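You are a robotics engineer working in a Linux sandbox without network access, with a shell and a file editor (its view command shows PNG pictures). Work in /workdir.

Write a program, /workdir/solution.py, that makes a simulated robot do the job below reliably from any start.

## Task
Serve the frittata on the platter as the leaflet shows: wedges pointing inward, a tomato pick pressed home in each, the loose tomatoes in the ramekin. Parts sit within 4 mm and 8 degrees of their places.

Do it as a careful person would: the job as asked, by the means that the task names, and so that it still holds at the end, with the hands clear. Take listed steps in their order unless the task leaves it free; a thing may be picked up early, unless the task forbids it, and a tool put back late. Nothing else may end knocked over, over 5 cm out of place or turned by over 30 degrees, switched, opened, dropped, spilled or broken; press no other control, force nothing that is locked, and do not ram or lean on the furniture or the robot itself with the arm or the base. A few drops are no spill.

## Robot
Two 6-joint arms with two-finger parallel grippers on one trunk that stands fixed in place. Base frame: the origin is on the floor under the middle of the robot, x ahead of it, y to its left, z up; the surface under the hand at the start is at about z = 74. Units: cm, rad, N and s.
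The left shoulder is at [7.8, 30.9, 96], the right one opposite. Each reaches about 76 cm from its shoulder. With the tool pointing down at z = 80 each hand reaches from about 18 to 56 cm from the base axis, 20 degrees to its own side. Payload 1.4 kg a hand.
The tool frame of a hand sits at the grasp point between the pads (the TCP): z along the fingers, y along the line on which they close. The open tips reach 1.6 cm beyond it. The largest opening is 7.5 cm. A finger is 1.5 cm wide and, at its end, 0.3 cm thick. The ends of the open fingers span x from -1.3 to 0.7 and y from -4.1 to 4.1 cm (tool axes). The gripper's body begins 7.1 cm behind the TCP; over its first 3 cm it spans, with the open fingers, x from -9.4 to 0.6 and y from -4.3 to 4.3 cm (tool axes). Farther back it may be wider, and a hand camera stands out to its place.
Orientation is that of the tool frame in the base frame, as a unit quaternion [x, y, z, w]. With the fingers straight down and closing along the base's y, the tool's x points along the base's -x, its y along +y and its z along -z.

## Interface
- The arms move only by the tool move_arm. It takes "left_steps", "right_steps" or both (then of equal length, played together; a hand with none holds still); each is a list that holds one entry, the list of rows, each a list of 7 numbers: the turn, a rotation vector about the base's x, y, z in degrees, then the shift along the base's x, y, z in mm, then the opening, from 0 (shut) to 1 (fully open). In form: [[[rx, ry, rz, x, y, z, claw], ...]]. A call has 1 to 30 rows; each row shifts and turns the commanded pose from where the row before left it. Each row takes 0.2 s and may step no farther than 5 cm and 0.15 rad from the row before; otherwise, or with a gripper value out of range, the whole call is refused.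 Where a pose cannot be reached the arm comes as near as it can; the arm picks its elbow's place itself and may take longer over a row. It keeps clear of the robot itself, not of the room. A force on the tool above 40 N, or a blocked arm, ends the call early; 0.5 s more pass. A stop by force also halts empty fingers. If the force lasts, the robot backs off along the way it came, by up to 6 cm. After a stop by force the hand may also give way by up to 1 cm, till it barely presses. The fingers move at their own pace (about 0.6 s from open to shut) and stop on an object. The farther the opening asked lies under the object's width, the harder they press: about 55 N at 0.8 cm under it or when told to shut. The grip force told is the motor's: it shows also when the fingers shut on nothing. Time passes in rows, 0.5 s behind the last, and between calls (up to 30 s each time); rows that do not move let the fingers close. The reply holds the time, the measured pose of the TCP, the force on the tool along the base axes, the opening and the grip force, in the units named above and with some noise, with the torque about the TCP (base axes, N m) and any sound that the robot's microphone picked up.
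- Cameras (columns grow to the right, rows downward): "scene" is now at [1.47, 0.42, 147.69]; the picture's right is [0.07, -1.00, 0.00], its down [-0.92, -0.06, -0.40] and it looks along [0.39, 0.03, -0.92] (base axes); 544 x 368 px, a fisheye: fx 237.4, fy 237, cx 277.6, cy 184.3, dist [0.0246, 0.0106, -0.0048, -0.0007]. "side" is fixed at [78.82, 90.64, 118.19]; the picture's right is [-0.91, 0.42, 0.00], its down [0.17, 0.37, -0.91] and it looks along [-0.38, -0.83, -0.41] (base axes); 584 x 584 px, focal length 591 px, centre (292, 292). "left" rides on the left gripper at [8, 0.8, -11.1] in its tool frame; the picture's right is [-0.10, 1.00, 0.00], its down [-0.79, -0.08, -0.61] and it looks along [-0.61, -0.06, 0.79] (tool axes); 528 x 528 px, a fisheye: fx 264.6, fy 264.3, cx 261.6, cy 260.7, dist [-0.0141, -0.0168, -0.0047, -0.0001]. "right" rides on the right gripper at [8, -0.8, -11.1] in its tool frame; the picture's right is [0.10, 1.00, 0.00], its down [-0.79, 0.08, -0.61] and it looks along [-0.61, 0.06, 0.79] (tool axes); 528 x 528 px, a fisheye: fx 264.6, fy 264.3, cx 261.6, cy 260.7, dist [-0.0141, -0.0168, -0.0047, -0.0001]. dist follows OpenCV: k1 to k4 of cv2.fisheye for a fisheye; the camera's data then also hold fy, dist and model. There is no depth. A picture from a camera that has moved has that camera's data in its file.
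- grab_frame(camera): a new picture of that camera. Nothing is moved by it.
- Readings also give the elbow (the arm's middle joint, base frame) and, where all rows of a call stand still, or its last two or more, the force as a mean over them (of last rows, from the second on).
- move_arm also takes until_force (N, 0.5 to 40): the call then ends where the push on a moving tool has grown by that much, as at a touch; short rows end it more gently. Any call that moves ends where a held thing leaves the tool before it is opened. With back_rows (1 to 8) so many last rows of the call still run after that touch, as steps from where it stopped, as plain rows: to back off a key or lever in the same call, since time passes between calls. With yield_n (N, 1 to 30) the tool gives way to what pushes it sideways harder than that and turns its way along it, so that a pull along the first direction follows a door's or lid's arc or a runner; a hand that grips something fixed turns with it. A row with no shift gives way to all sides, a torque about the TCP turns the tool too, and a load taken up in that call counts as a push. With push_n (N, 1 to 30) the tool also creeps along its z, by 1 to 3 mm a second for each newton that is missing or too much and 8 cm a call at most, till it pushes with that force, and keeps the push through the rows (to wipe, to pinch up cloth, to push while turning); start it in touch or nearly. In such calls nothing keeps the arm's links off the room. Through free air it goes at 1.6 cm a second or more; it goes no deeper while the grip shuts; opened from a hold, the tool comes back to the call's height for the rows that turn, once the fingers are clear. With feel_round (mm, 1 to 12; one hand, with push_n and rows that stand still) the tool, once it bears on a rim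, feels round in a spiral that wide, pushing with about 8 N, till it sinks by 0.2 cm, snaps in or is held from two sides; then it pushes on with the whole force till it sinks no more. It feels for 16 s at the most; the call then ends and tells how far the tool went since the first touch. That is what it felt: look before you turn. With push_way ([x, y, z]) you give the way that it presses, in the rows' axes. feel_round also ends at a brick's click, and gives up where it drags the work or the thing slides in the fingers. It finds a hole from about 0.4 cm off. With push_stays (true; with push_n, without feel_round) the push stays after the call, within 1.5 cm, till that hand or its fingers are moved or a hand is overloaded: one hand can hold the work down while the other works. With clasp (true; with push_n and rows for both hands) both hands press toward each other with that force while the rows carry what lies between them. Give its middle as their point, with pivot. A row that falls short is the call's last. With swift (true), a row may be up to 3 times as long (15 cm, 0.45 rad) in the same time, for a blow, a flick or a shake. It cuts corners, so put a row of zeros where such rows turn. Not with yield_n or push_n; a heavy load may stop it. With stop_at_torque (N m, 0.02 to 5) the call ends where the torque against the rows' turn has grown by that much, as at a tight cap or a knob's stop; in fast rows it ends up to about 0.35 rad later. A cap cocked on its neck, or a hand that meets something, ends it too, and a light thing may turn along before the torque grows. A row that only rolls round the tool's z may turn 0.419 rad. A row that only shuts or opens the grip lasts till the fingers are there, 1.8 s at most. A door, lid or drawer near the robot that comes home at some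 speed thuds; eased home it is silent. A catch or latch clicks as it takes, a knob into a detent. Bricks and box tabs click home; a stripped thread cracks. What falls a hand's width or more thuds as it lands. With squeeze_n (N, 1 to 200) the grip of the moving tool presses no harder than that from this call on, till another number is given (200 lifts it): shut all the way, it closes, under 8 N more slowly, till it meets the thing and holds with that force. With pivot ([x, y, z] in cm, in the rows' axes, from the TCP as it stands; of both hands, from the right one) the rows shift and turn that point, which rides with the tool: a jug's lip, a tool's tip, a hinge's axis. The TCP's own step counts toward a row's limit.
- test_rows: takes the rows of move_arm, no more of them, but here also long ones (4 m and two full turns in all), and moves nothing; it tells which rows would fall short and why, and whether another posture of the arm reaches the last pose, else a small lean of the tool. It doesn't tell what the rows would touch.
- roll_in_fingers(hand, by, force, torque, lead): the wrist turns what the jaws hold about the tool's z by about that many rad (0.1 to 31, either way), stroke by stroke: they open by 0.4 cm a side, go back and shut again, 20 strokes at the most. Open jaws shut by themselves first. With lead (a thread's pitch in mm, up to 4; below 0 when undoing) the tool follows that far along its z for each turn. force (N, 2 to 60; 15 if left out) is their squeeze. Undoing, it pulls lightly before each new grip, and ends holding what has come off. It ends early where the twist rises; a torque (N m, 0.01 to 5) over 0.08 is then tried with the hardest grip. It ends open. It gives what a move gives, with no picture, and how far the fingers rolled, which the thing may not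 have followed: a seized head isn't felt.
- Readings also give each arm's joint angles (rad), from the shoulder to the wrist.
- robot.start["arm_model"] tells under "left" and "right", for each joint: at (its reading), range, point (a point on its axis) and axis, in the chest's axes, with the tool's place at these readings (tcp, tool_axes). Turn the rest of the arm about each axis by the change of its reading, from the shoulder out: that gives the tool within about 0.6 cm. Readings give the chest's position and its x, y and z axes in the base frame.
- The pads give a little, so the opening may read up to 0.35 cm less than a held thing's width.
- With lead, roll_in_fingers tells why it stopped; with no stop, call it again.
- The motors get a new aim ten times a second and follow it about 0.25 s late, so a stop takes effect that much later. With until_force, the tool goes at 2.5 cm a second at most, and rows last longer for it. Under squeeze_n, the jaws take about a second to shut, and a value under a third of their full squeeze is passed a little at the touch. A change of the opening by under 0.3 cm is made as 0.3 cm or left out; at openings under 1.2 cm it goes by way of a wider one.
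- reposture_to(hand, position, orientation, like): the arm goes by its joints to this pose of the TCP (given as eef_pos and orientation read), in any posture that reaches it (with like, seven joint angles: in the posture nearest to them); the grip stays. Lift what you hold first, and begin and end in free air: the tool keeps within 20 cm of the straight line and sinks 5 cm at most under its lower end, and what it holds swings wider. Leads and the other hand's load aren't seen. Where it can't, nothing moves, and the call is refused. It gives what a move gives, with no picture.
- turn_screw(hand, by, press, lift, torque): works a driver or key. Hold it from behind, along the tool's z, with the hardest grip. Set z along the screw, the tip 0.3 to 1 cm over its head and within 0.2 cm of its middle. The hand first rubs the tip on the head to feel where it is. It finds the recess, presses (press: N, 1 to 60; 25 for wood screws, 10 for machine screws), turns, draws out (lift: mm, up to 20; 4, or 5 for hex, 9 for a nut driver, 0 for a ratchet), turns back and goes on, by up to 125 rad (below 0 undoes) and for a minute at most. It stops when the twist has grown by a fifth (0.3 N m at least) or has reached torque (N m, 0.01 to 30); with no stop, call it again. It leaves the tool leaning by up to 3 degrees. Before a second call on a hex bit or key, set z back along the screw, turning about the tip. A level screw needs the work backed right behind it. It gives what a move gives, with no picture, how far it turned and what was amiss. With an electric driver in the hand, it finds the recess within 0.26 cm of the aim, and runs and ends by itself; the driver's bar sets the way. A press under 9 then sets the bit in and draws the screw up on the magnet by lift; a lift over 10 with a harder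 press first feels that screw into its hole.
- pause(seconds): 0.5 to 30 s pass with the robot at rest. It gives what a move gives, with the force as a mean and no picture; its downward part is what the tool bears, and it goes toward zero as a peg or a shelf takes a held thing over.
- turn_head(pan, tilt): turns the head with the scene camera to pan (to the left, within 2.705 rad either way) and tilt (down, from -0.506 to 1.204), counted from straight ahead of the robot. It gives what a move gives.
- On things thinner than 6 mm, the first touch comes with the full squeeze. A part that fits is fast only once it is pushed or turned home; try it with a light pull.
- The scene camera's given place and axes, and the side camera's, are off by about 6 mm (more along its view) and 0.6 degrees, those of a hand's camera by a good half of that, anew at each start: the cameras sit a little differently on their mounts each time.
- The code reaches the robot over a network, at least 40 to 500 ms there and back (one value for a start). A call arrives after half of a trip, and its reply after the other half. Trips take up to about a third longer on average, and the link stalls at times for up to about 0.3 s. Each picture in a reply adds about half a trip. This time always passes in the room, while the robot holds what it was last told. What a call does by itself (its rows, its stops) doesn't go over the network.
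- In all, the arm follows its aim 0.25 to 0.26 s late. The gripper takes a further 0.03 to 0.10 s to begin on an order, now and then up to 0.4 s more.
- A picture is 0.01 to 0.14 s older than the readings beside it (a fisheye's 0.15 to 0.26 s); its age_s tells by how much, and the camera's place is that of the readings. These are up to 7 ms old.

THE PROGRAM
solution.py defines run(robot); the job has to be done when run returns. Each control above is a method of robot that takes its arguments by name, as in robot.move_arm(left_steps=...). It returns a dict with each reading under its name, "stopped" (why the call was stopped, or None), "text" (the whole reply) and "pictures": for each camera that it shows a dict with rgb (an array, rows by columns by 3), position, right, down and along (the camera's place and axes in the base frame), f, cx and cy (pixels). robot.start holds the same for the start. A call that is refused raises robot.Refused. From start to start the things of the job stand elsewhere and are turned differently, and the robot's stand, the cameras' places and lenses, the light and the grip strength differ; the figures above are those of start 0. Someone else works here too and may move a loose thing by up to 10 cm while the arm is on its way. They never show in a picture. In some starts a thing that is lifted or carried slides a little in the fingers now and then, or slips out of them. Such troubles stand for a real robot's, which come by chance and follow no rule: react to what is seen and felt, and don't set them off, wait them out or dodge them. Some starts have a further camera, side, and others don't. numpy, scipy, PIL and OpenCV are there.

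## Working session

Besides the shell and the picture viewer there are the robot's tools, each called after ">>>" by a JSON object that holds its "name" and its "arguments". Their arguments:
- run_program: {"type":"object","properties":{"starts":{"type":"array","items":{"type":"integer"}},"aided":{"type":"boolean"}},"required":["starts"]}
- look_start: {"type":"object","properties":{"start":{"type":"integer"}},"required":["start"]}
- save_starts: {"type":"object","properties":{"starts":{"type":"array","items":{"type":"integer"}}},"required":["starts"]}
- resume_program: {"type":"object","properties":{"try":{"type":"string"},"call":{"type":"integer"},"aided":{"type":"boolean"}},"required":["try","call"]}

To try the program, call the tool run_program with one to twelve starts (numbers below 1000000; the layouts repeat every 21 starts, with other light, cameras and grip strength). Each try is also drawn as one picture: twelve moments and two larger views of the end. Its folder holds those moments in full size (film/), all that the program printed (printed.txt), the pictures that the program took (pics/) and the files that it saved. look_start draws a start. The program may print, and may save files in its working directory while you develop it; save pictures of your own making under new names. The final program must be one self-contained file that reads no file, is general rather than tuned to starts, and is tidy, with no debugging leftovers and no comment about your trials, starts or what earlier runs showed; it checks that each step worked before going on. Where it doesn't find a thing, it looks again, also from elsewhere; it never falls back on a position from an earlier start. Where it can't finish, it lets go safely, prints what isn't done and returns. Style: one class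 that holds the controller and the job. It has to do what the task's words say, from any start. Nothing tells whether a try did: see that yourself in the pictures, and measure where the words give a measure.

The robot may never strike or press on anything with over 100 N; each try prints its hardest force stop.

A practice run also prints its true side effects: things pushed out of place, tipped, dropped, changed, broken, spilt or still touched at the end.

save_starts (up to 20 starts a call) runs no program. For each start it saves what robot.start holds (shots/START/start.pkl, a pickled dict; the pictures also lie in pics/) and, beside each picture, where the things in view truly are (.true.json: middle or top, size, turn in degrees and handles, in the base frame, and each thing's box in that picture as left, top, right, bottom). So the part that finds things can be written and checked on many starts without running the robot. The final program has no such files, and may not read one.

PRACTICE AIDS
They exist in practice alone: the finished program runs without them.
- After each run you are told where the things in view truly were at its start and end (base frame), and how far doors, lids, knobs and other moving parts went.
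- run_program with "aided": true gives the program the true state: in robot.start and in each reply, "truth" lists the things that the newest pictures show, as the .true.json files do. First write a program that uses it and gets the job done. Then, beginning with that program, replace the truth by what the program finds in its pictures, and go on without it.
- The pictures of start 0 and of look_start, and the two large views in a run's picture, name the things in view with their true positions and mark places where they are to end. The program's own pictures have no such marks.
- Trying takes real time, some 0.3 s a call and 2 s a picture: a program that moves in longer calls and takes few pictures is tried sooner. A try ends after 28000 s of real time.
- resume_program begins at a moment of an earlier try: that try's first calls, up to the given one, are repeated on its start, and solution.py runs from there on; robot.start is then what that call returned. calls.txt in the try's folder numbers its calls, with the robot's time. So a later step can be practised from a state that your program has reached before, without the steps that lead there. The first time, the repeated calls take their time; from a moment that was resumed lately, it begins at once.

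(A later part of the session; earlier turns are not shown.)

```bash
cd /workdir; cat src/a_geometry.py src/b_views.py
```

```text
"""Serves the frittata as the leaflet shows it.

The hands' cameras survey the table, and the same pictures calibrate the arms. The far side of the
platter is out of reach, so a hand draws it nearer first. The ramekin, the tomatoes, the wedges and
the picks then go onto it in the leaflet's order.
Lengths are in cm, angles in rad, forces in N; a pose is a 4 x 4 matrix in the base frame.
"""
import itertools
import re
from collections import Counter
from types import SimpleNamespace as Record

import cv2
import numpy as np
from scipy import ndimage
from scipy.spatial import ConvexHull
from scipy.spatial.transform import Rotation

HANDS = ("left", "right")
TABLE = 74.0
UP = np.array([0.0, 0.0, 1.0])
DOWNWARD = np.diag([-1.0, 1.0, -1.0])
SECTOR = np.pi / 3
deg = np.radians


# ---------------------------------------------------------------- geometry

def norm(v):
    return np.linalg.norm(v, axis=-1)


def unit(v):
    return np.asarray(v, float) / (norm(v)[..., None] + 1e-12)


def wrap(angle, period=2 * np.pi):
    return (angle + period / 2) % period - period / 2


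def heading(v):
    return np.arctan2(v[..., 1], v[..., 0])


def polar(angle):
    return np.stack([np.cos(angle), np.sin(angle), np.zeros_like(angle)], -1)


def about(axis, angle):
    """Rotation matrices about one of the coordinate axes."""
    out = np.zeros(np.shape(angle) + (3, 3))
    i, j = (axis + 1) % 3, (axis + 2) % 3
    out[..., axis, axis] = 1
    out[..., i, i] = out[..., j, j] = np.cos(angle)
    out[..., j, i] = np.sin(angle)
    out[..., i, j] = -np.sin(angle)
    return out


def turn(vector):
    return Rotation.from_rotvec(vector).as_matrix()


def turn_between(a, b):
    """The least rotation that takes direction a to direction b."""
    return turn(unit(np.cross(a, b)) * np.arccos(np.clip(unit(a) @ unit(b), -1, 1)))


def pose(rotation, position):
    out = np.zeros(np.broadcast_shapes(np.shape(rotation)[:-2], np.shape(position)[:-1]) + (4, 4))
    out[..., :3, :3], out[..., :3, 3], out[..., 3, 3] = rotation, position, 1
    return out


def rot(frame):
    return frame[..., :3, :3]


def pos(frame):
    return frame[..., :3, 3]


def inverse(frame):
    back = np.swapaxes(rot(frame), -1, -2)
    return pose(back, -(back @ frame[..., :3, 3:])[..., 0])


def apply(frame, points):
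    """Points of a frame, given in its parent; many frames take a list of points each."""
    offset = pos(frame) if np.ndim(points) == 1 or frame.ndim == 2 else pos(frame)[..., None, :]
    return np.asarray(points, float) @ np.swapaxes(rot(frame), -1, -2) + offset


def shifted(frame, by):
    return pose(rot(frame), pos(frame) + by)


def nudged(frame, twist):
    """The frame turned about its origin by twist[:3] and shifted by twist[3:]."""
    return pose(turn(twist[:3]) @ rot(frame), pos(frame) + twist[3:])


def twist_to(a, b):
    return np.r_[Rotation.from_matrix(rot(b) @ rot(a).T).as_rotvec(), pos(b) - pos(a)]


def placed(rotation, local, point):
    """Poses with these rotations that bring their own point `local` to `point`."""
    return pose(rotation, point - (rotation @ np.asarray(local, float)[..., None])[..., 0])


def grid(*axes):
    return [a.ravel() for a in np.meshgrid(*axes, indexing="ij")]


def tool_rotation(yaw, bank, tilt):
    """Fingers down; tilt leans them away from the camera, bank lifts one finger over the other."""
    return about(2, yaw) @ about(0, bank) @ about(1, -np.asarray(tilt)) @ DOWNWARD


def backed(tool, height):
    """The tool drawn back between its fingers' faces, as steeply as can be."""
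    closing = tool[..., :3, 1]
    return shifted(tool, height * unit(UP - closing * closing[..., 2:]))


def eased(count):
    t = np.arange(1, count + 1) / count
    return 1 - (1 - t) ** 2 * (1 + 2 * t)


def steady(count):
    steps = np.minimum(np.arange(1, count + 1), np.arange(count, 0, -1)).clip(0, 8)
    return np.cumsum(steps) / steps.sum()


# ---------------------------------------------------------------- arms

STIFFNESS = np.array([80.0, 80.0, 80.0, 10.0, 10.0, 10.0])
FULL_GAP = 7.5
# How an arm departs from its readings: joint offsets, sag per N m, play, the camera's seat, the base's place.
FLAW_MEAN = np.r_[0, -5, -3, -10, 0, 0, 0, 0.85, -0.15, 6, 0, 7, -2, [0] * 14] / 1e3
FLAW_SPREAD = np.r_[8, 8, 8, 35, 30, 30, 0.1, 0.5, 0.6, 3, 8, 5, 1, [0.4] * 5, [5] * 3, [300] * 3, [3000] * 3] / 1e3
# How far a joint trails its command, in mrad: constant, friction, load, friction under load.
LAG_MEAN = np.array([[0, 8, 0, 0], [-2, 10.5, -0.4, 2.4], [-3, 11, 0, 1.5], [0, 19, 0, 3], [0, 19, 0, 0], [0, 16, 0, 0]])
LAG_SPREAD = np.array([2, 3, 0.3, 0.4] * 6)
# At rest only the turntable keeps some of its drive, which holds it to one side of its play.
REST_DRIVE = np.array([0.35, 0, 0, 0, 0, 0])
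# How well the commanded pose is known after the robot has set it to the measured one, in (mm, mrad) squared.
OFFSET_DOUBT = np.diag([2.0, 2, 2, 6, 6, 6]) ** 2
# By how much a joint misses a small step, as it sticks and slips.
JITTER = np.array([1.2, 4, 5, 4, 3, 3]) / 1e3


def read_arm(start, hand):
    """The arm's dimensions and limits: a turntable, three parallel joints, a side joint and a roll."""
    model, used = start["arm_model"][hand], [0, 1, 3, 4, 5, 6]
    chest = np.round(start["chest position"], 1)
    point, axis, at = (np.array(model[key], float)[used] for key in ("point", "axis", "at"))
    point += chest
    tool, outward = np.array(model["tool_axes"]).T, np.cross(axis[1], UP)
    sign = np.sign([axis[0, 2], 1, 1, 1, axis[4] @ outward, -axis[5] @ tool[:, 2]])
    forearm = point[3] - point[2]
    bend = at[1] + at[2] - np.arctan2(forearm @ outward, forearm[2])
    zero = np.array([0, 0, bend, -bend, np.pi / 2, 0])
    reach = np.linalg.lstsq(np.c_[axis[4], -axis[5]], point[5] - point[4], rcond=None)[0][0]
    wrist = point[4] + reach * axis[4]
    limits = (np.array(model["range"])[used] - zero[:, None]) * sign[:, None]
    arm = Record(name=hand, base=np.r_[point[0, :2], point[1, 2]], flaws=FLAW_MEAN, slack=np.zeros(6),
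                 low=limits.min(1), high=limits.max(1),
                 links=[(point[1] - point[0]) @ outward, norm(point[2] - point[1]), norm(forearm), norm(wrist - point[3])],
                 tcp=(np.array(model["tcp"]) + chest - wrist) @ tool)
    # Whatever the flaws are, together they leave the fingertips within millimetres of their reading at the start.
    q = (at - zero) * sign
    lever = 100 * jacobian(arm, q)[:3]
    drift = np.hstack([lever, lever * joint_loads(arm, q), np.zeros((3, 12)), np.eye(3)])
    arm.flaws = arm.flaw_mean = np.r_[FLAW_MEAN[:24], -drift @ FLAW_MEAN]
    arm.flaw_hold = np.diag(FLAW_SPREAD ** -2) + drift.T @ drift / 0.3 ** 2
    return arm


def skeleton(arm, q):
    """Shoulder, elbow, end of the forearm, wrist and the tool's pose."""
    outward, pitch = polar(q[..., 0]), np.cumsum(q[..., 1:4], -1)
    joints = [arm.base + arm.flaws[24:] + arm.links[0] * outward]
    for i in range(3):
        along = np.sin(pitch[..., i, None]) * outward + np.cos(pitch[..., i, None]) * UP
        joints.append(joints[-1] + arm.links[i + 1] * along)
    rotation = (about(2, q[..., 0]) @ about(1, pitch[..., 2] - np.pi) @ about(0, q[..., 4])
                @ about(2, q[..., 5]) @ DOWNWARD)
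    return (*joints, pose(rotation, joints[-1] + rotation @ arm.tcp))


def tool_pose(arm, q):
    return skeleton(arm, q)[-1]


def joint_angles(arm, tool):
    wrist = pos(tool) - rot(tool) @ arm.tcp - arm.base - arm.flaws[24:]
    yaw = heading(wrist)
    m = about(2, -yaw) @ rot(tool) @ DOWNWARD
    pitch = np.arctan2(m[..., 0, 2], m[..., 2, 2]) + np.pi
    offset, upper, fore, link = arm.links
    x = norm(wrist[..., :2]) - offset - link * np.sin(pitch)
    z = wrist[..., 2] - link * np.cos(pitch)
    elbow = np.arccos(np.clip((x * x + z * z - upper ** 2 - fore ** 2) / (2 * upper * fore), -1, 1))
    shoulder = np.arctan2(x, z) - np.arctan2(fore * np.sin(elbow), upper + fore * np.cos(elbow))
    return np.stack([yaw, shoulder, elbow, pitch - shoulder - elbow, -np.arcsin(np.clip(m[..., 1, 2], -1, 1)),
                     np.arctan2(m[..., 1, 0], m[..., 1, 1])], -1)


def read_angles(arm, tool):
    """The joint angles that belong to a pose as the robot reports it."""
    return joint_angles(arm, shifted(tool, arm.flaws[24:]))


def joint_room(arm, q):
    """How far the joints are from their stops and the elbow from being stretched; below 0 is too near."""
    return np.minimum(np.minimum(q - arm.low, arm.high - q).min(-1) - 0.09, q[..., 2] - 0.28)


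def joint_loads(arm, q):
    """The torque of gravity on each joint, in N m."""
    shoulder, elbow, end, wrist, tool = skeleton(arm, q)
    centres = np.array([(shoulder + elbow) / 2, (elbow + end) / 2, (end + wrist) / 2, wrist + rot(tool) @ [0.3, 0, 5.5]])
    weights = np.outer([1.3, 1.0, 0.45, 0.9], -0.0981 * UP)
    across = polar(q[0] + np.pi / 2)
    side = about(2, q[0]) @ about(1, q[1:4].sum() - np.pi)[:, 0]
    hinges = [(shoulder, across, 0), (elbow, across, 1), (end, across, 2), (wrist, side, 3), (wrist, -tool[:3, 2], 3)]
    return np.array([0] + [np.cross(centres[i:] - at, weights[i:]).sum(0) @ axis for at, axis, i in hinges])


def joint_flaws(flaws, loads, way):
    """True joint angles less their readings."""
    return flaws[:6] + flaws[6:12] * loads + flaws[12:18] * way


def jacobian(arm, q, point=(0, 0, 0)):
    """Per joint: the shift of a point of the tool in m, then the tool's turn in its own axes."""
    here, there = tool_pose(arm, q), tool_pose(arm, q + 1e-4 * np.eye(6))
    shift = (apply(there, point) - apply(here, point)) / 100
    return np.hstack([shift, Rotation.from_matrix(rot(here).T @ rot(there)).as_rotvec()]).T * 1e4


def trim(arm, q, goal, point):
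    """A small step toward a pose, judged at a point of the tool, by only those joints that are worth their jitter."""
    tool, weights = tool_pose(arm, q), np.array([1, 1, 0.5, 3, 3, 3])
    lack = weights * np.r_[apply(goal, point) - apply(tool, point), twist_to(tool, goal)[:3] @ rot(tool)]
    levers = (weights * [100, 100, 100, 1, 1, 1])[:, None] * jacobian(arm, q, point)
    choices = np.array(list(itertools.product((0, 1), repeat=6)))
    steps = np.linalg.pinv(levers * choices[:, None]) @ lack
    return steps[np.argmin(norm(lack - steps @ levers.T) ** 2 + choices @ (norm(levers.T) * JITTER) ** 2 + norm(steps) ** 2)]


def lag_terms(arm, q, way):
    """What the trailing of the joints is linear in: their friction, and an offset of the commanded pose."""
    loads, terms = joint_loads(arm, q), np.zeros((6, 30))
    for j in range(6):
        terms[j, 4 * j:4 * j + 4] = 1, way[j], loads[j], way[j] * abs(loads[j])
    jac = jacobian(arm, q)
    terms[:, 24:] = np.linalg.solve(jac.T @ jac + 1e-4 * np.eye(6), jac.T)
    return terms


def command_for(arm, reading, drive):
    """The command under which the joints stand at a reading, driven by these shares of their friction."""
    return reading + lag_terms(arm, reading, drive) @ arm.lag / 1e3


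# ---------------------------------------------------------------- shapes

def ring(radius, z, count=32):
    return radius * polar(np.arange(count) * 2 * np.pi / count) + z * UP


def convex(points, tint=None, radius=None, hollow=False):
    """A convex part; one with a tint is looked for in pictures, one with a radius is a ball."""
    points = np.asarray(points, float)
    middle = points.mean(0)
    return Record(points=points, tint=tint, radius=radius, hollow=hollow, middle=middle, size=norm(points - middle).max(),
                  planes=np.unique(ConvexHull(points).equations.round(4), axis=0))


def ball(radius, tint=None, at=0.0):
    rings = [ring(radius * np.cos(a), radius * np.sin(a), 10) for a in deg([-75, -45, -15, 15, 45, 75])]
    return convex(at + np.vstack(rings), tint, radius)


def prism(corners, bottom, top, tint=None):
    return convex([[x, y, z] for z in (bottom, top) for x, y in corners], tint)


def dish(low_radius, bottom, high_radius, top, tint, count):
    return convex(np.vstack([ring(low_radius, bottom, count), ring(high_radius, top, count)]), tint, hollow=True)


def slab(length, width, height, corner, tint):
    arcs = [(np.sign(np.cos(a)) * (length / 2 - corner) + corner * np.cos(a), np.sign(np.sin(a)) * (width / 2 - corner) + corner * np.sin(a))
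            for a in deg(np.add.outer([0, 90, 180, 270], [1, 30, 60, 89]).ravel())]
    return prism(arcs, 0, height, tint)


def pick_parts(at):
    """A tomato, the green slice under it, the stick and its knob."""
    return [ball(1.17, "red", at), convex(at + np.vstack([ring(1.33, -1.82), ring(1.33, -1.28)]), "green"),
            convex(at + np.vstack([ring(0.14, 3.3, 6), ring(0.14, -2.9, 6), PICK_TIP])), ball(0.35, None, at + 3.37 * UP)]


RIM = 14.71
FLOOR = 0.8
WEDGE_PLACE = 9.08
# Half of a wedge's outline, at mid height and at its faces; the edges between are rounded off.
WEDGE_OUTLINE = np.array([[(-4.32, 0.05), (-4.18, 0.235), (3.85, 2.485), (4.02, 2.39), (4.27, 1.2), (4.36, 0)],
                          [(-4.23, 0.01), (-4.13, 0.15), (3.8, 2.4), (3.94, 2.34), (4.18, 1.2), (4.27, 0)]])
HOLE = np.array([1.35, 0.0, 1.3])
HEEL = np.array([4.2, 0.0, -1.3])
PICK_TIP = np.array([0.0, 0.0, -3.85])
PICK_SEAT = HOLE + 1.85 * UP
SHAPES = {
    "platter": [dish(13.85, 0.2, RIM, 1.63, "white", 120), dish(3.72, FLOOR, 3.72, 1.3, None, 32)],
    "board": [slab(23.6, 22.6, 1.2, 2.0, "brown")],
    "holder": [slab(8.8, 15.0, 2.5, 0.6, "brown")],
    "tray": [slab(4.8, 21.8, 0.6, 1.6, "white")],
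    "ramekin": [dish(3.5, 0.07, 4.3, 3.34, "blue", 48)],
    "tomato": [ball(1.17, "red")],
    "wedge": [convex([(x, side * y, z) for i, z in ((1, -1.24), (0, -1.15), (0, 1.18), (1, 1.27))
                      for x, y in WEDGE_OUTLINE[i] for side in (1, -1)], "egg")],
    "pick": pick_parts(0.0),
}
PIERCED_WEDGE = SHAPES["wedge"] + pick_parts(PICK_SEAT)
# Hollow things as lines in their section (radius, height, radius, height, half thickness).
SECTIONS = {"platter": [(0, 0.4, 13.5, 0.4, 0.35), (13.8, 0.3, 14.35, 1.2, 0.38), (3.88, 0.4, 3.88, 1.0, 0.2)],
            "ramekin": [(0, 0.2, 3.2, 0.2, 0.2), (3.2, 0.2, 4.1, 3.2, 0.2)]}

# A finger from its tip backward: z, front edge, back edge, thickness.
FINGER = np.array([[1.6, 0.55, 0.0, 0.3], [0.9, 0.62, -0.7, 0.38], [0.0, 0.7, -1.7, 0.5], [-0.8, 0.75, -2.55, 0.7],
                   [-2.0, 0.8, -3.9, 1.25], [-3.5, 0.9, -5.5, 1.95], [-5.0, 1.0, -8.5, 2.6], [-6.5, 1.0, -9.0, 2.6]])
PAD = np.array([0.05, 0.0, 1.0])
FINGERTIP = np.array([0.2, 0.0, 1.3])
FINGER_PARTS = [(side, convex([[x, side * y, z] for z, front, back, thick in rows for x in (front, back) for y in (0, thick)]))
                for side in (1, -1) for rows in (FINGER[:4], FINGER[3:6], FINGER[5:] * [1, 1, 0.6, 1])]
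FINGER_EDGES = np.array([[np.interp(-z, -FINGER[:, 0], FINGER[:, i]), 0, z] for i in (1, 2) for z in np.arange(1.6, -2.5, -0.1)])
PALM_PARTS = [prism([(-9.4, -4.5), (-9.4, 4.5), (0.9, 4.5), (0.9, -4.5)], -10, -6.5), prism(ring(3.2, 0, 12)[:, :2] - [4.4, 0], -20, -8)]
< truncated lines 344-420 >
...D_WEDGE)



# ---------------------------------------------------------------- pictures

# A pixel is described by how yellow, how red and how bright it is; a tint is a direction in that space.
TINTS = {"red": (0, 1, 0), "egg": (1, -1.5, 0), "green": (0.4, -1, 0), "blue": (-1, 0, -0.2), "white": (-1, 0, 0),
         "brown": (0, 4, -0.1)}
# By how much a tint must exceed the table's to count at all, and to count in full.
RAMPS = {"red": (0.3, 0.6), "egg": (0.08, 0.25), "green": (0.04, 0.14), "blue": (0.5, 0.65), "white": (0.06, 0.18),
         "brown": (0.05, 0.3)}
LENS_CIRCLE = 272
JOINT_SLACK = 0.0025
EDGE_DOUBT = 0.8


def camera_pose(picture):
    axes = np.array([picture[key] for key in ("right", "down", "along")]).T
    return pose(Rotation.from_matrix(axes).as_matrix(), picture["position"])


def make_view(picture, arm, other):
    """A picture of a hand's camera, with its colours, its place and how far the robot lets it see."""
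    red, green, blue = cv2.split(np.log(cv2.GaussianBlur(picture["rgb"].astype(np.float32), (0, 0), 0.7) + 4))
    view = Record(arm=arm, rgb=picture["rgb"], colour=cv2.merge([(red + green) / 2 - blue, red - green, (red + green + blue) / 3]),
                  focal=np.array([picture["f"], picture["fy"]]), centre=np.array([picture["cx"], picture["cy"]]),
                  dist=picture["dist"], reading=read_angles(arm, camera_pose(picture) @ inverse(arm.seat)),
                  way=arm.way, slack=np.zeros(6))
    view.loads = joint_loads(arm, view.reading)
    view.tool, view.eye = mounted(view, arm.flaws)
    height, width = view.rgb.shape[:2]
    pixels = np.stack(np.meshgrid(np.arange(1, width, 2.0), np.arange(1, height, 2.0)), -1)
    rays = rays_of(view, pixels.reshape(-1, 2))
    depth = np.where(norm(pixels - view.centre).ravel() < LENS_CIRCLE, np.inf, 0)
    for part, frame in hand_parts(view.tool, arm.gap) + hand_parts(true_pose(other), other.gap):
        depth = np.minimum(depth, entry(part, frame, pos(view.eye), rays, 0.2))
    mount = apply(true_pose(other), [[2, 0, -12], [8, 0, -12]]), (3, 3)
    for spheres in (link_spheres(arm, view.reading), link_spheres(other, true_angles(other)), mount):
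        for centre, radius in zip(*spheres):
            depth = np.minimum(depth, ball_entry(centre - pos(view.eye), radius + 0.5, rays))
    view.depth = np.pad(depth.reshape(pixels.shape[:2])[2:-2, 2:-2], 2).astype(np.float32)
    return view


def mounted(view, flaws):
    """The poses of the tool and of the camera, had the arm these flaws."""
    tool = tool_pose(view.arm, view.reading + joint_flaws(flaws, view.loads, view.way) + view.slack)
    tool = shifted(tool, flaws[24:] - view.arm.flaws[24:])
    return tool, tool @ view.arm.seat @ pose(turn(flaws[18:21]), flaws[21:24])


def remount(views):
    """Forgets what a fit has told of the hands' own places in these views."""
    for view in views:
        view.slack = np.zeros(6)
        view.tool, view.eye = mounted(view, view.arm.flaws)


def lens(view, angle):
    return 1 + np.polyval([*view.dist[::-1], 0], angle ** 2)


def project(view, points):
    local = (points - pos(view.eye)) @ rot(view.eye)
    aside = norm(local[..., :2]) + 1e-9
    angle = np.arctan2(aside, local[..., 2])
    return local[..., :2] * (angle * lens(view, np.minimum(angle, 1.2)) / aside)[..., None] * view.focal + view.centre


def rays_of(view, pixels):
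    flat = (pixels - view.centre) / view.focal
    angle = bent = norm(flat)
    for _ in range(4):
        angle = bent / lens(view, np.minimum(angle, 1.2))
    return np.c_[unit(flat) * np.sin(angle)[:, None], np.cos(angle)] @ rot(view.eye).T


def sample(image, pixels, mode=cv2.INTER_LINEAR):
    """The image's values at any array of pixels."""
    count = pixels.size // 2
    rows = np.resize((pixels - 0.5).astype(np.float32), (count // 512 + 1, 512, 2))
    values = cv2.remap(image, rows, None, mode, borderMode=cv2.BORDER_REPLICATE)
    return values.reshape(-1, *image.shape[2:])[:count].reshape(pixels.shape[:-1] + image.shape[2:]).astype(np.float32)


def ball_entry(centre, radius, rays):
    along = rays @ centre
    inside = radius ** 2 - centre @ centre + along ** 2
    return np.where((inside > 0) & (along > 0), along - np.sqrt(np.abs(inside)), np.inf)


def entry(part, frame, eye, rays, pad=0.0):
    """How far rays from the eye go until they enter the part."""
    eye, rays = apply(inverse(frame), eye), rays @ rot(frame)
    if part.radius:
        return ball_entry(part.middle - eye, part.radius + pad, rays)
    out = np.full(len(rays), np.inf)
    aside = part.middle - eye
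    near = norm(np.cross(rays, aside)) < part.size + pad + 0.5
    slope = rays[near] @ part.planes[:, :3].T + 1e-9
    cut = -(part.planes[:, :3] @ eye + part.planes[:, 3] - pad) / slope
    first, last = np.where(slope < 0, cut, 0).max(1, initial=0), np.where(slope > 0, cut, np.inf).min(1, initial=np.inf)
    through_opening = part.hollow & (np.abs(eye[2] + first * rays[near, 2] - part.points[:, 2].max() - pad) < 0.01)
    out[near] = np.where(first < last, np.where(through_opening, last, first), np.inf)
    return out


def in_sight(view, points, blockers=(), pad=0.03):
    """The pixels of points, and which of the points neither the robot nor a blocking part hides."""
    pixels, away = project(view, points), points - pos(view.eye)
    seen = sample(view.depth, pixels / 2, cv2.INTER_NEAREST) > norm(away)
    for part, frame in blockers:
        if seen.any():
            seen[seen] = entry(part, frame, pos(view.eye), unit(away[seen]), pad) > norm(away[seen])
    return pixels, seen


def outline(part, eye):
    """Points on the part's silhouette as seen from the eye, with their tangents."""
    count = int(np.clip(14 * part.size + 20, 36, 130))
    ahead = unit(part.middle - eye)
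    right = unit(np.cross(ahead, [0.3, 0.5, 0.8]))
    down = np.cross(ahead, right)
    if part.radius:
        sine, circle = min(part.radius / norm(part.middle - eye), 1), ring(1, 0, count)[:, :2]
        return (part.middle + part.radius * (np.sqrt(1 - sine ** 2) * circle @ [right, down] - sine * ahead),
                circle @ [down, -right])
    away = part.points - eye
    flat = away @ np.c_[right, down] / np.maximum(away @ ahead, 0.01)[:, None]
    hull = part.points[cv2.convexHull(flat.astype(np.float32), returnPoints=False)[:, 0]]
    sides = np.roll(hull, -1, 0) - hull
    ends = np.r_[0, np.cumsum(norm(unit(hull + sides - eye) - unit(hull - eye)))]
    spots = (np.arange(count) + 0.5) / count * ends[-1]
    k = np.searchsorted(ends, spots) - 1
    return hull[k] + sides[k] * ((spots - ends[k]) / np.diff(ends)[k])[:, None], unit(sides[k])


def peaks(responses, steps):
    """Where each row has its maximum, between samples, and how high that is."""
    i, rows = np.clip(responses.argmax(1), 1, len(steps) - 2), np.arange(len(responses))
    before, top, after = responses[rows, i - 1], responses[rows, i], responses[rows, i + 1]
    return steps[i] + np.clip((before - after) / np.minimum(2 * (before - 2 * top + after), -1e-9), -1, 1) * (steps[1] - steps[0]), top


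def shade(view, tint, pixels):
    """How strongly pixels show a tint, with no heed to shades that lie far beyond its range."""
    low, high = RAMPS[tint]
    return np.clip((sample(view.colour, pixels) - view.arm.table) @ TINTS[tint], 2 * low - high, 2 * high - low)


def find_edges(view, tint, pixels, normals, width):
    """Along each normal: the offset at which the tint ends, and how sharply it does."""
    steps = np.arange(-2.5 * width - 2, 2.5 * width + 2.01, 0.5)
    lines = pixels[:, None] + steps[:, None] * normals[:, None]
    lines = lines + np.array([-1, 0, 1])[:, None, None, None] * (normals[:, None, ::-1] * [1, -1])
    shades, rgb = shade(view, tint, lines).mean(0), sample(view.rgb, lines).mean(0)
    drop = np.pad(shades[:, :-6] - shades[:, 6:], ((0, 0), (3, 3)))
    rough, strength = peaks(drop * np.exp(-0.5 * (steps / (1.5 * width)) ** 2), steps)
    change = np.pad(norm(rgb[:, :-4] - rgb[:, 4:]), ((0, 0), (2, 2)))
    return peaks(change * np.exp(-0.5 * ((steps - rough[:, None]) / 1.5) ** 2), steps)[0], strength


def best_shift(view, pieces, reach):
    """The shift in the picture, within reach, that lays the pieces of an outline best on the edges of their tints."""
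    shifts = np.stack(grid(*[np.arange(-reach, reach + 1, 2.0)] * 2), -1)
    drop = np.hstack([shade(view, tint, pixels + shifts[:, None] - 3 * normals) - shade(view, tint, pixels + shifts[:, None] + 3 * normals)
                      for _, pixels, normals, tint in pieces])
    return shifts[np.argmax(np.clip(drop, -0.3, 0.3).mean(1) - 0.03 * (norm(shifts) / reach) ** 2)]


def trace(view, thing, width, others=(), reach=0):
    """The visible outline of a thing: its own points, where the picture shows them, the normals, the contrast."""
    eye, own = apply(inverse(thing.pose), pos(view.eye)), [part for part in thing.parts if part.tint]
    pieces = []
    for part in own:
        points, tangents = outline(part, eye)
        spot = unit(apply(thing.pose, part.middle) - pos(view.eye))
        blockers = [(other, thing.pose) for other in own if other is not part]
        for other, frame in others:
            away = apply(frame, other.middle) - pos(view.eye)
            if norm(np.cross(away, spot)) < other.size + part.size * norm(away) / norm(part.middle - eye) + 0.5:
                blockers.append((other, frame))
        pixels, seen = in_sight(view, apply(thing.pose, points), blockers, 0.025 * width)
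        for other, frame in blockers:
            # No edge shows against a background of the same tint.
            if other.tint == part.tint and not part.hollow:
                seen &= np.isinf(entry(other, frame, pos(view.eye), unit(apply(thing.pose, points) - pos(view.eye)), 0.025 * width))
        normals = unit(project(view, apply(thing.pose, points + 0.02 * tangents)) - pixels)[:, ::-1] * [1, -1]
        normals *= np.sign((normals * (pixels - project(view, apply(thing.pose, part.middle)))).sum(1))[:, None]
        if seen.any():
            pieces.append((points[seen], pixels[seen], normals[seen], part.tint))
    if sum(len(piece[0]) for piece in pieces) < 10:
        return None
    points, pixels, normals = (np.concatenate([piece[i] for piece in pieces]) for i in range(3))
    shift = best_shift(view, pieces, reach) if reach else 0
    offsets, strength = np.hstack([find_edges(view, tint, at + shift, out, width) for _, at, out, tint in pieces])
    return Record(view=view, thing=thing, points=points, pixels=pixels + shift + offsets[:, None] * normals,
                  normals=normals, strength=strength)


def misses(sighting):
    """By how many pixels the outline misses the edges, and how that changes as its points move."""
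    points = apply(sighting.thing.pose, sighting.points)
    errors = ((project(sighting.view, points + np.vstack([[0, 0, 0], 1e-3 * np.eye(3)])[:, None]) - sighting.pixels) * sighting.normals).sum(-1)
    return errors[0], points, (errors[1:] - errors[0]).T * 1e3


def on_edge(sighting):
    errors, _, slopes = misses(sighting)
    return (np.abs(errors) < 0.9 + 0.04 * norm(slopes)) & (sighting.strength > 0.08)


def adjust(views, things, widths, others=(), reach=0, arms=()):
    """Fits the poses of things to their outlines in the views; given arms, it fits their flaws as well.

    Each thing is held to thing.anchor with thing.hold, a weight matrix on its twist. It gets thing.due,
    the number of its outline's points in sight, thing.shown, those that lie on an edge, their share, thing.match,
    and thing.sides, the number of views that bear it out.
    """
    spans = [slice(6 * i, 6 * i + 6) for i in range(len(things))]
    first = 6 * len(things)
    flaw_spans = {arm.name: np.arange(27) + first + 27 * i for i, arm in enumerate(arms)}
    slack_spans = [np.arange(6) + first + 27 * len(arms) + 6 * i for i in range(len(views) if arms else 0)]
    size = first + 27 * len(arms) + 6 * len(slack_spans)
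    for width in widths:
        sightings = [(i, j, trace(view, thing, width, parts_of([t for t in [*things, *others] if t is not thing]), reach))
                     for i, view in enumerate(views) for j, thing in enumerate(things)]
        sightings = [entry for entry in sightings if entry[2]]
        for loose in (8, 3, 1.5, 1, 1) if reach else (2, 1, 1):
            normal, pull = 1e-6 * np.eye(size), np.zeros(size)
            for thing, span in zip(things, spans):
                normal[span, span] += thing.hold
                pull[span] -= thing.hold @ twist_to(thing.anchor, thing.pose)
            for arm in arms:
                span = flaw_spans[arm.name]
                normal[np.ix_(span, span)] += arm.flaw_hold
                pull[span] -= arm.flaw_hold @ (arm.flaws - arm.flaw_mean)
            levers = []
            for view, span in zip(views, slack_spans):
                normal[span, span] += JOINT_SLACK ** -2
                pull[span] -= view.slack / JOINT_SLACK ** 2
                lever = np.array([twist_to(view.eye, mounted(view, view.arm.flaws + step)[1]) for step in 1e-5 * np.eye(27)]).T * 1e5
                levers.append(np.hstack([lever, lever[:, :6]]))
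            for i, j, sighting in sightings:
                errors, points, slopes = misses(sighting)
                terms, index = np.hstack([np.cross(points - pos(things[j].pose), slopes), slopes]), np.r_[spans[j]]
                if arms:
                    terms = np.hstack([terms, -np.hstack([np.cross(points - pos(views[i].eye), slopes), slopes]) @ levers[i]])
                    index = np.r_[index, flaw_spans[views[i].arm.name], slack_spans[i]]
                weights = np.clip(sighting.strength / 0.15, 0, 1) / (1 + (errors / (0.6 * width * loose)) ** 2) / width ** 2
                # A whole outline may be found a little too wide or too narrow, which tells nothing of its distance.
                weights = np.diag(weights) - np.outer(weights, weights) / (weights.sum() + EDGE_DOUBT ** -2)
                normal[np.ix_(index, index)] += terms.T @ weights @ terms
                pull[index] -= terms.T @ weights @ errors
            step = np.linalg.solve(normal, pull)
            for thing, span in zip(things, spans):
                thing.pose = nudged(thing.pose, step[span])
            for arm in arms:
                arm.flaws = arm.flaws + step[flaw_spans[arm.name]]
            for view, span in zip(views, slack_spans):
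                view.slack = view.slack + step[span]
                view.tool, view.eye = mounted(view, view.arm.flaws)
        reach = 0
    for thing in things:
        hits = [on_edge(sighting) for _, _, sighting in sightings if sighting.thing is thing]
        thing.shown, thing.due = sum(hit.sum() for hit in hits), sum(len(hit) for hit in hits)
        thing.match, thing.sides = thing.shown / max(thing.due, 1), sum(hit.sum() > 9 and hit.mean() > 0.5 for hit in hits)
    return sightings
```

```bash
cd /workdir; sed -n 338,421p src/a_geometry.py; cat src/b_wfind.py
```

```text
PAD = np.array([0.05, 0.0, 1.0])
FINGERTIP = np.array([0.2, 0.0, 1.3])
FINGER_PARTS = [(side, convex([[x, side * y, z] for z, front, back, thick in rows for x in (front, back) for y in (0, thick)]))
                for side in (1, -1) for rows in (FINGER[:4], FINGER[3:6], FINGER[5:] * [1, 1, 0.6, 1])]
FINGER_EDGES = np.array([[np.interp(-z, -FINGER[:, 0], FINGER[:, i]), 0, z] for i in (1, 2) for z in np.arange(1.6, -2.5, -0.1)])
PALM_PARTS = [prism([(-9.4, -4.5), (-9.4, 4.5), (0.9, 4.5), (0.9, -4.5)], -10, -6.5), prism(ring(3.2, 0, 12)[:, :2] - [4.4, 0], -20, -8)]


def hand_spheres():
    """The hand as rows of x, y, z, radius, and the side to which each one moves as the fingers open."""
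    rows = []
    for z in np.r_[1.6:-1:-0.5, -1.5:-7:-1.0]:
        front, back, thick = (np.interp(-z, -FINGER[:, 0], FINGER[:, i]) for i in (1, 2, 3))
        for x in np.linspace(back, front, 2 + int((front - back) / (0.8 if z > -1 else 1.5))):
            rows += [(x, side * y, z, 0 if z > -1 else 0.15, side) for side in (1, -1) for y in (0, thick)]
    rows += [(x, y, z, 1.2, 0) for x, y, z in zip(*grid(np.linspace(-8.4, -0.2, 6), np.linspace(-3.5, 3.5, 5), [-7.4, -9.3]))]
    rows += [(-4.4, 0, z, 3.6, 0) for z in (-11.5, -14, -16.5)] + [(x, 0, -12, 1.2, 0) for x in (0, 2, 4, 6)]
    return np.array(rows + [(8.9, y, -12, 1.7, 0) for y in (-0.8, 0.8)])


HAND = hand_spheres()
FINGER_ENDS = HAND[HAND[:, 2] > 0]


def hand_points(tool, gap, spheres=HAND):
    return apply(tool, spheres[:, :3] + np.multiply.outer(np.multiply.outer(gap, spheres[:, 4] / 2), [0, 1, 0]))


def true_angles(arm, reading=None, way=None):
    reading, way = (arm.reading, arm.way) if reading is None else (reading, way)
    return reading + joint_flaws(arm.flaws, joint_loads(arm, reading), way) + arm.slack


def true_pose(arm):
    return tool_pose(arm, true_angles(arm))


def hand_parts(tool, gap):
    fingers = [(part, tool @ pose(np.eye(3), [0, side * gap / 2, 0])) for side, part in FINGER_PARTS]
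    return fingers + [(part, tool) for part in PALM_PARTS]


def link_spheres(arm, q):
    """Centres and radii of spheres that fill the arm's links."""
    shoulder, elbow, end, wrist, _ = skeleton(arm, q)
    spans = [(shoulder, elbow, (0.4, 0.6, 0.8, 1.0), 5.0), (elbow, end, (0.2, 0.4, 0.6, 0.8), 4.8), (end, wrist, (0, 0.6), 4.2)]
    return (np.stack([a + t * (b - a) for a, b, steps, _ in spans for t in steps], -2),
            np.array([radius for _, _, steps, radius in spans for _ in steps]))


def arm_spheres(arm, q):
    """A coarse hull of a whole arm, to keep the two arms apart."""
    links, radii = link_spheres(arm, q)
    hand = [[-4.4, 0, -14], [-4.2, 0, -7], [-1, 0, -1], [7, 0, -12]]
    return np.concatenate([links, apply(tool_pose(arm, q), hand)], -2), np.r_[radii, 5, 7.5, 5, 4]


def distance_to(thing, points):
    """Signed distance from points to a thing, good up to a few cm."""
    local = apply(inverse(thing.pose), points)
    if thing.kind in SECTIONS:
        flat, out = np.c_[norm(local[:, :2]), local[:, 2]], []
        for r0, z0, r1, z1, thick in SECTIONS[thing.kind]:
            offset, span = flat - [r0, z0], np.array([r1 - r0, z1 - z0])
            out.append(norm(offset - np.outer(np.clip(offset @ span / (span @ span), 0, 1), span)) - thick)
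        if thing.kind == "platter":
            aside = flat[:, 0] * np.sin(wrap(heading(local), SECTOR))
            out.append(norm(np.c_[aside, flat[:, 0] - np.clip(flat[:, 0], 4, 14), np.maximum(flat[:, 1] - 0.95, 0)]) - 0.25)
        return np.min(out, 0)
    return np.min([norm(local - part.middle) - part.radius if part.radius
                   else (local @ part.planes[:, :3].T + part.planes[:, 3]).max(1) for part in thing.parts], 0)


def parts_of(things):
    return [(part, thing.pose) for thing in things for part in thing.parts]


def corners(thing):
    return np.vstack([part.points for part in thing.parts])


def pierced(thing):
    return len(thing.parts) == len(PIERCED_WEDGE)



# ---------------------------------------------------------------- finding things

CELL = 0.4
TURN_TIE = 0.02
MAP = np.stack(np.meshgrid(np.arange(20, 90, CELL), np.arange(-64, 74, CELL), [TABLE], indexing="ij"), -1)[:, :, 0]
EVERYWHERE = np.ones(MAP.shape[:2], bool)
COUNTS = {"platter": 1, "board": 1, "holder": 1, "tray": 1, "ramekin": 1, "tomato": 4, "wedge": 6, "pick": 6}
FIXTURES = ("platter", "board", "holder", "tray")
# The heights above the table at which the origin of a thing lies when it rests flat.
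RESTS = {"ramekin": (0, FLOOR), "tomato": (1.19, 1.19 + FLOOR, 1.59 + FLOOR), "pick": (1.19,), "wedge": (1.3, 1.3 + FLOOR, 2.5)}
LEAST_MATCH = {"wedge": 0.72, "tomato": 0.55, "ramekin": 0.6}
ON_ITS_SIDE = about(0, np.pi / 2) @ about(2, deg(15.6))
YAWS = about(2, deg(np.arange(0, 360, 10)))
# How a kind is searched for: the levels at which the views are merged, the heights of its origin, its rotations.
SEARCHES = {
    "platter": ((1.0,), (0,), YAWS[:1]), "ramekin": ((1.0, 2.6), (0,), YAWS[:1]), "board": ((1.1,), (0,), YAWS[:18]),
    "holder": ((2.3,), (0,), YAWS[:18]), "tray": ((0.5,), (0,), YAWS[:18]),
    "tomato": (np.arange(1.2, 6, 0.8), np.arange(1.2, 6, 0.8), YAWS[:1]),
    "wedge": ((0.7, 1.9, 3.1, 4.3), (1.3, 2.5), np.concatenate([YAWS, YAWS @ ON_ITS_SIDE])),
}


def tie(thing, tilt, yaw, aside, height, anchor=None):
    """Says how well the pose of a thing is known."""
    thing.anchor = thing.pose if anchor is None else anchor
    thing.hold = np.diag(np.array([tilt, tilt, yaw, aside, aside, height]) ** -2.0)
    return thing


def make_thing(kind, frame):
    thing = Record(kind=kind, parts=SHAPES[kind], pose=frame, match=0.0, shown=0, due=0, sides=0, tries=0,
                   home=False, inspected=False, hole_seen=False)
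    return tie(thing, *{"wedge": (0.2, 0.3, 2, 0.8), "pick": (0.3, 0.3, 2, 0.8), "tomato": (0.01, 0.01, 2, 0.8),
                        "ramekin": (0.03, 0.01, 2, 0.4)}.get(kind, (0.002, 0.2, 3, 0.02)))


def let_rest(thing, height=0.8):
    """Ties a thing to the surface under it if it seems to lie flat on it, and else loosely to its height."""
    rests = TABLE + np.array(RESTS.get(thing.kind, [0]))
    rest = rests[np.argmin(np.abs(rests - thing.pose[2, 3]))]
    rolls = thing.kind in ("tomato", "pick")
    if thing.kind == "pick":
        # Its knob lies on the table at the lowest.
        axis, slope = thing.pose[:3, 2], -0.26 - 0.3 * max(thing.pose[2, 3] - rests[0], 0)
        if axis[2] < slope:
            thing.pose = pose(turn_between(axis, polar(heading(axis)) + slope * UP) @ rot(thing.pose), pos(thing.pose))
    tilt, yaw = {"tomato": (0.001, 0.001), "ramekin": (0.05, 0.001), "platter": (0.05, 0.001)}.get(thing.kind, (0.3, 0.3))
    near = abs(rest - max(thing.pose[2, 3], rests[0])) < (0.4 if thing.kind == "ramekin" else 0.22)
    if near and (rolls or thing.pose[2, 2] > np.cos(deg(4))):
        level = rot(thing.pose) if rolls else about(2, heading(thing.pose[:3, 0]))
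        return tie(thing, tilt if rolls else 0.003, yaw, 2, 0.03, pose(level, [*thing.pose[:2, 3], rest]))
    return tie(thing, tilt, yaw, 2, height)


def fall(thing):
    """How far a thing falls when it is let go."""
    rests = TABLE + np.array(RESTS[thing.kind])
    return 0 if on_its_side(thing) else thing.pose[2, 3] - rests[rests < thing.pose[2, 3] + 0.3].max(initial=rests[0])


def table_colour(views):
    """The colour of the table in one camera; most of the near half of the map is bare."""
    colours = []
    for view in views:
        pixels, seen = in_sight(view, MAP[5:105:3, 50:290:3])
        colours.append(sample(view.colour, pixels[seen]))
    return np.median(np.concatenate(colours), 0)


def shares(views, points, tint, blockers=()):
    """The share of the views that show a tint at each point; near and steep views count most."""
    total, weights = 0, 1e-4
    for view in views:
        pixels, seen = in_sight(view, points, blockers)
        away, colour = points - pos(view.eye), sample(view.colour, pixels) - view.arm.table
        weight = seen * (np.abs(away[..., 2]) + 2) / norm(away) ** 2
        total, weights = total + weight * np.interp(colour @ TINTS[tint], RAMPS[tint], (0, 1)), weights + weight
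    return total / weights


def likely_poses(layers, kind, rotations, heights):
    """Poses at which a shape fills a volume of shares, with little around it: clusters of rivals, best first."""
    part = SHAPES[kind][0]
    steps = CELL * np.arange(-int(part.size / CELL) - 4, int(part.size / CELL) + 5)
    patch = np.stack(np.meshgrid(steps, steps, [0], indexing="ij"), -1)[:, :, 0]
    frames, scores = [], []
    for rotation, height in itertools.product(rotations, heights):
        local = np.array([patch + (level - height) * UP for level in layers]) @ rotation
        depth = (local @ part.planes[:, :3].T + part.planes[:, 3]).max(-1)
        inside, around = (depth < 0) & (depth > -3), (depth > 0.2) & (depth < 1.3)
        around &= (np.array(list(layers)) > height + (part.points @ rotation[2]).min())[:, None, None]
        if inside.any():
            kernels = inside / inside.sum() - 0.8 * around / around.sum()
            scores.append(sum(cv2.filter2D(share, -1, kernel, borderType=cv2.BORDER_CONSTANT) for share, kernel in zip(layers.values(), kernels)))
            frames.append(pose(rotation, height * UP))
    scores, frames = np.array(scores), np.array(frames)
    best = scores.max(0)
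    tops = np.argwhere((best == ndimage.maximum_filter(best, 7)) & (best > 0.1))
    clusters = []
    for i, j in sorted(tops, key=lambda top: -best[tuple(top)]):
        window = np.s_[max(i - 5, 0):i + 6, max(j - 5, 0):j + 6]
        local = scores[:, window[0], window[1]].reshape(len(frames), -1)
        rivals = []
        for k in np.argsort(-local.max(1)):
            frame = shifted(frames[k], MAP[window].reshape(-1, 3)[local[k].argmax()])
            if local[k].max() < 0.75 * best[i, j] or len(rivals) == 4:
                break
            if all(norm(twist_to(frame, rival) * [2, 2, 2, 0.6, 0.6, 1]) > 1 for rival in rivals):
                rivals.append(frame)
        clusters.append(rivals)
    return clusters


def pick_through(views, centre, blockers=()):
    """The pose of a pick with its tomato here that best explains the green around it, and how green that is."""
    yaw, rise = grid(deg(np.arange(0, 360, 10)), deg([-90, -65, -40, -15, 10, 35, 60, 90]))
    frames = pose(about(2, yaw) @ about(1, np.pi / 2 - rise), centre)
    slices = apply(frames, np.vstack([ring(1.1, -1.55, 12), ring(0.5, -1.8, 4)]))
    green = shares(views, slices, "green", [*blockers, (SHAPES["tomato"][0], frames[0])]).mean(-1)
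    return frames[green.argmax()], green.max()


def fitted(views, kind, frames, others):
    """The thing that fits the views best, from these first guesses at its pose."""
    rivals = []
    for frame in frames:
        rivals.append(make_thing(kind, frame))
        if kind in FIXTURES:
            adjust(views, rivals[-1:], (6, 4), others, reach=24)
        adjust(views, rivals[-1:], (4, 2, 1.2), others, reach=6)
        if rivals[-1].match > 0.8:
            break
    return max(rivals, key=lambda thing: thing.match * thing.shown ** 0.25)


def candidates(views, kind, known=(), area=EVERYWHERE):
    """Clusters of poses in an area of the map at which the views suggest a further thing of this kind."""
    (levels, heights, rotations), tint = SEARCHES[kind], SHAPES[kind][0].tint
    blockers = [(part, frame) for part, frame in parts_of(known) if part.tint in (tint, "blue")]
    layers = {level: np.zeros(area.shape, np.float32) for level in levels}
    for level, layer in layers.items():
        layer[area] = shares(views, MAP[area] + level * UP, tint, blockers)
    return likely_poses(layers, kind, rotations, heights)


def find_things(views, known, area=EVERYWHERE):
    """The things in the views that are not among the known ones."""
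    things = list(known)
    for kinds in (("ramekin",), ("wedge",), ("board",), ("holder",), ("tray",), ("tomato", "pick")):
        clusters = candidates(views, kinds[0], things, area) if any(missing(things, kind) for kind in kinds) else []
        for rivals in clusters[:40]:
            if any(missing(things, kind) for kind in kinds) and not taken(things, kinds[0], rivals[0]):
                thing = fitted(views, kinds[0], rivals, things)
                if "pick" in kinds:
                    frame, green = pick_through(views, pos(thing.pose), parts_of(things))
                    thing = fitted(views, "pick", [frame], things) if green > 0.35 else thing
                if missing(things, thing.kind) and plausible(views, thing, things):
                    thing.pose = let_rest(thing).anchor
                    things.append(thing)
    return things[len(known):]


def missing(things, kind):
    return COUNTS[kind] - sum(thing.kind == kind or (kind == "pick" and pierced(thing)) for thing in things)


def taken(things, kind, frame):
    """Whether a thing of this kind would lie in one of the things."""
    middle = apply(frame, [SHAPES[kind][0].middle])
    size, round_thing = SHAPES[kind][0].size, kind in ("tomato", "pick")
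    return any(distance_to(thing, middle)[0] < (0.9 if round_thing else 0.2)
               or (thing.kind == kind and norm(pos(thing.pose) - pos(frame)) < 0.6 * size)
               for thing in things if round_thing or thing.kind not in ("tomato", "pick"))


def plausible(views, thing, others):
    """Whether a fitted thing lies on the edges, is filled with its tint and has a place of its own."""
    part = thing.parts[0]
    inner = apply(thing.pose, part.middle + 0.75 * (part.points - part.middle))
    filled = shares(views, inner, part.tint, parts_of(others)).mean() if thing.kind in ("wedge", "tomato") else 1
    return (thing.match > LEAST_MATCH.get(thing.kind, 0.5) and thing.sides > 1 and filled > 0.55
            and -0.5 < apply(thing.pose, part.points)[:, 2].min() - TABLE < (5.5 if thing.kind == "pick" else 4)
            and not taken(others, thing.kind, thing.pose))


def align_ribs(views, platter, others):
    """Turns the model of the platter onto its ribs, which show as light strips between dark lines. Faint ones tell only of a large turn."""
    turns = deg(np.arange(-31, 31.1, 0.5))
    rib, radius = grid(np.arange(6) * SECTOR, np.arange(6.0, 13.5))
    tops, aside = radius[:, None] * polar(turns[:, None] + rib) + 1.2 * UP, 0.4 * polar(turns[:, None] + rib + np.pi / 2)
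    contrast = 0
    for view in views:
        pixels, seen = in_sight(view, apply(platter.pose, np.array([tops, tops + aside, tops - aside])), parts_of(others))
        middle, left, right = sample(view.colour, pixels)[..., 2]
        contrast += (np.clip(2 * np.minimum(middle - left, middle - right), -0.1, 0.4) * seen.all(0)).sum(1)
    (found,), (strength,) = peaks(contrast[None], turns)
    if strength > 3 or (strength > 1 and abs(found) > deg(4.5)):
        platter.pose = platter.pose @ pose(about(2, found), np.zeros(3))


def hole_evidence(views, frame, others):
    """Above 0 if the views show the hole, a dark dot, on a wedge in this pose; below 0 if they show none; 0 if they cannot tell."""
    offsets = np.stack(grid(*[np.arange(-0.56, 0.57, 0.08)] * 2, [-0.2]), -1)
    spots = HOLE + offsets[norm(offsets) < 0.6, None] + np.vstack([[0, 0, 0], ring(0.55, 0, 8)])
    total, weights = 0, 0.1
    for view in views:
        pixels, seen = in_sight(view, apply(frame, spots), parts_of(others))
        light, away = sample(view.colour, pixels)[..., 2], pos(view.eye) - apply(frame, HOLE)
        darkness = (np.percentile(light[:, 1:], 25, axis=1) - light[:, 0]).max()
        weight = seen.all() * max(unit(away) @ frame[:3, 2] - 0.35, 0) * (20 / norm(away)) ** 2
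        total, weights = total + weight * (darkness - 0.5), weights + weight
    return total / weights


def among(thing, things):
    return any(thing is other for other in things)


def but(things, *left_out):
    return [thing for thing in things if not among(thing, left_out)]


def hold_still(thing, loose, leeway=0.1):
    """Ties a thing to its pose, so that a single view moves it across the line of sight but not along it."""
    if loose:
        return let_rest(thing, min(4 * leeway, 0.8))
    if thing.kind in FIXTURES:
        return tie(thing, 0.001, 0.001, leeway, 0.01, let_rest(thing).anchor)
    return tie(thing, 0.2 * leeway, 0.2 * leeway, leeway, 0.05)


def held_by_sides(thing, tool):
    return thing.kind == "wedge" and apply(inverse(thing.pose) @ tool, PAD)[2] < PICK_SEAT[2] - 0.7


def pin_depth(thing, view):
    """Ties the turn of what is between a hand's pads and its distance from the camera; one picture may tell too little of them."""
    pad = apply(view.tool, PAD)
    sight = unit(pad - pos(view.eye))
    lever = np.r_[np.cross(pad - pos(thing.pose), sight), sight]
    thing.hold = thing.hold + np.outer(lever, lever) / 0.03 ** 2 + np.diag([1, 1, 1, 0, 0, 0]) / TURN_TIE ** 2
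    return thing


def find_platter(views, things, arms):
    """Fits the platter and the arms' flaws to the views, where it was or else where they suggest; tells whether it is there."""
    known = [thing for thing in things if thing.kind == "platter"]
    for platter in known or [make_thing("platter", rivals[0]) for rivals in candidates(views, "platter")[:6]]:
        adjust(views, [platter], (6, 4, 2.5, 1.5), but(things, platter), reach=30, arms=arms)
        if known or (platter.match > 0.45 and platter.sides > 3):
            things[:] = [platter, *but(things, platter)]
            return True
        for arm in arms:
            arm.flaws = arm.flaw_mean
        remount(views)
    return False


def make_out(views, things, arms):
    """Adds what the views show to the things; the better the things are known, the better the arms' flaws are."""
    for _ in range(4 if find_platter(views, things, arms) else 0):
        new = find_things(views, things)
        things += new
        rough = [thing for thing in things if thing.kind in FIXTURES[1:]]
        for widths in (2, 1.2, 1), (1,):
            adjust(views, [let_rest(thing) for thing in but(things, *rough)], widths, rough, arms=arms)
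        adjust(views, rough, (3, 2, 1.2), but(things, *rough), reach=6)
        if not new or not any(missing(things, kind) for kind in COUNTS):
            break


def vanished(thing, things):
    """Whether the last fit of a known thing had it in sight and did not find it, or found one of the others."""
    if thing.kind not in FIXTURES and taken(but(things, thing), thing.kind, thing.pose):
        return True
    return thing.due > 16 and thing.match < 0.6 * LEAST_MATCH.get(thing.kind, 0.6)


def clearly_seen(thing):
    return thing.shown > 14 and thing.match > 0.8 * LEAST_MATCH.get(thing.kind, 0.6)


def still_there(views, things, arms):
    """Those of the things that the views show where they were."""
    if things:
        adjust(views, [hold_still(thing, False) for thing in things], (3, 1.5), arms=arms)
    for thing in things:
        adjust(views, [hold_still(thing, thing.kind == "tomato" or not thing.home)], (3, 1.5), but(things, thing), reach=6)
        if vanished(thing, things):
            things = but(things, thing)
    return things
```

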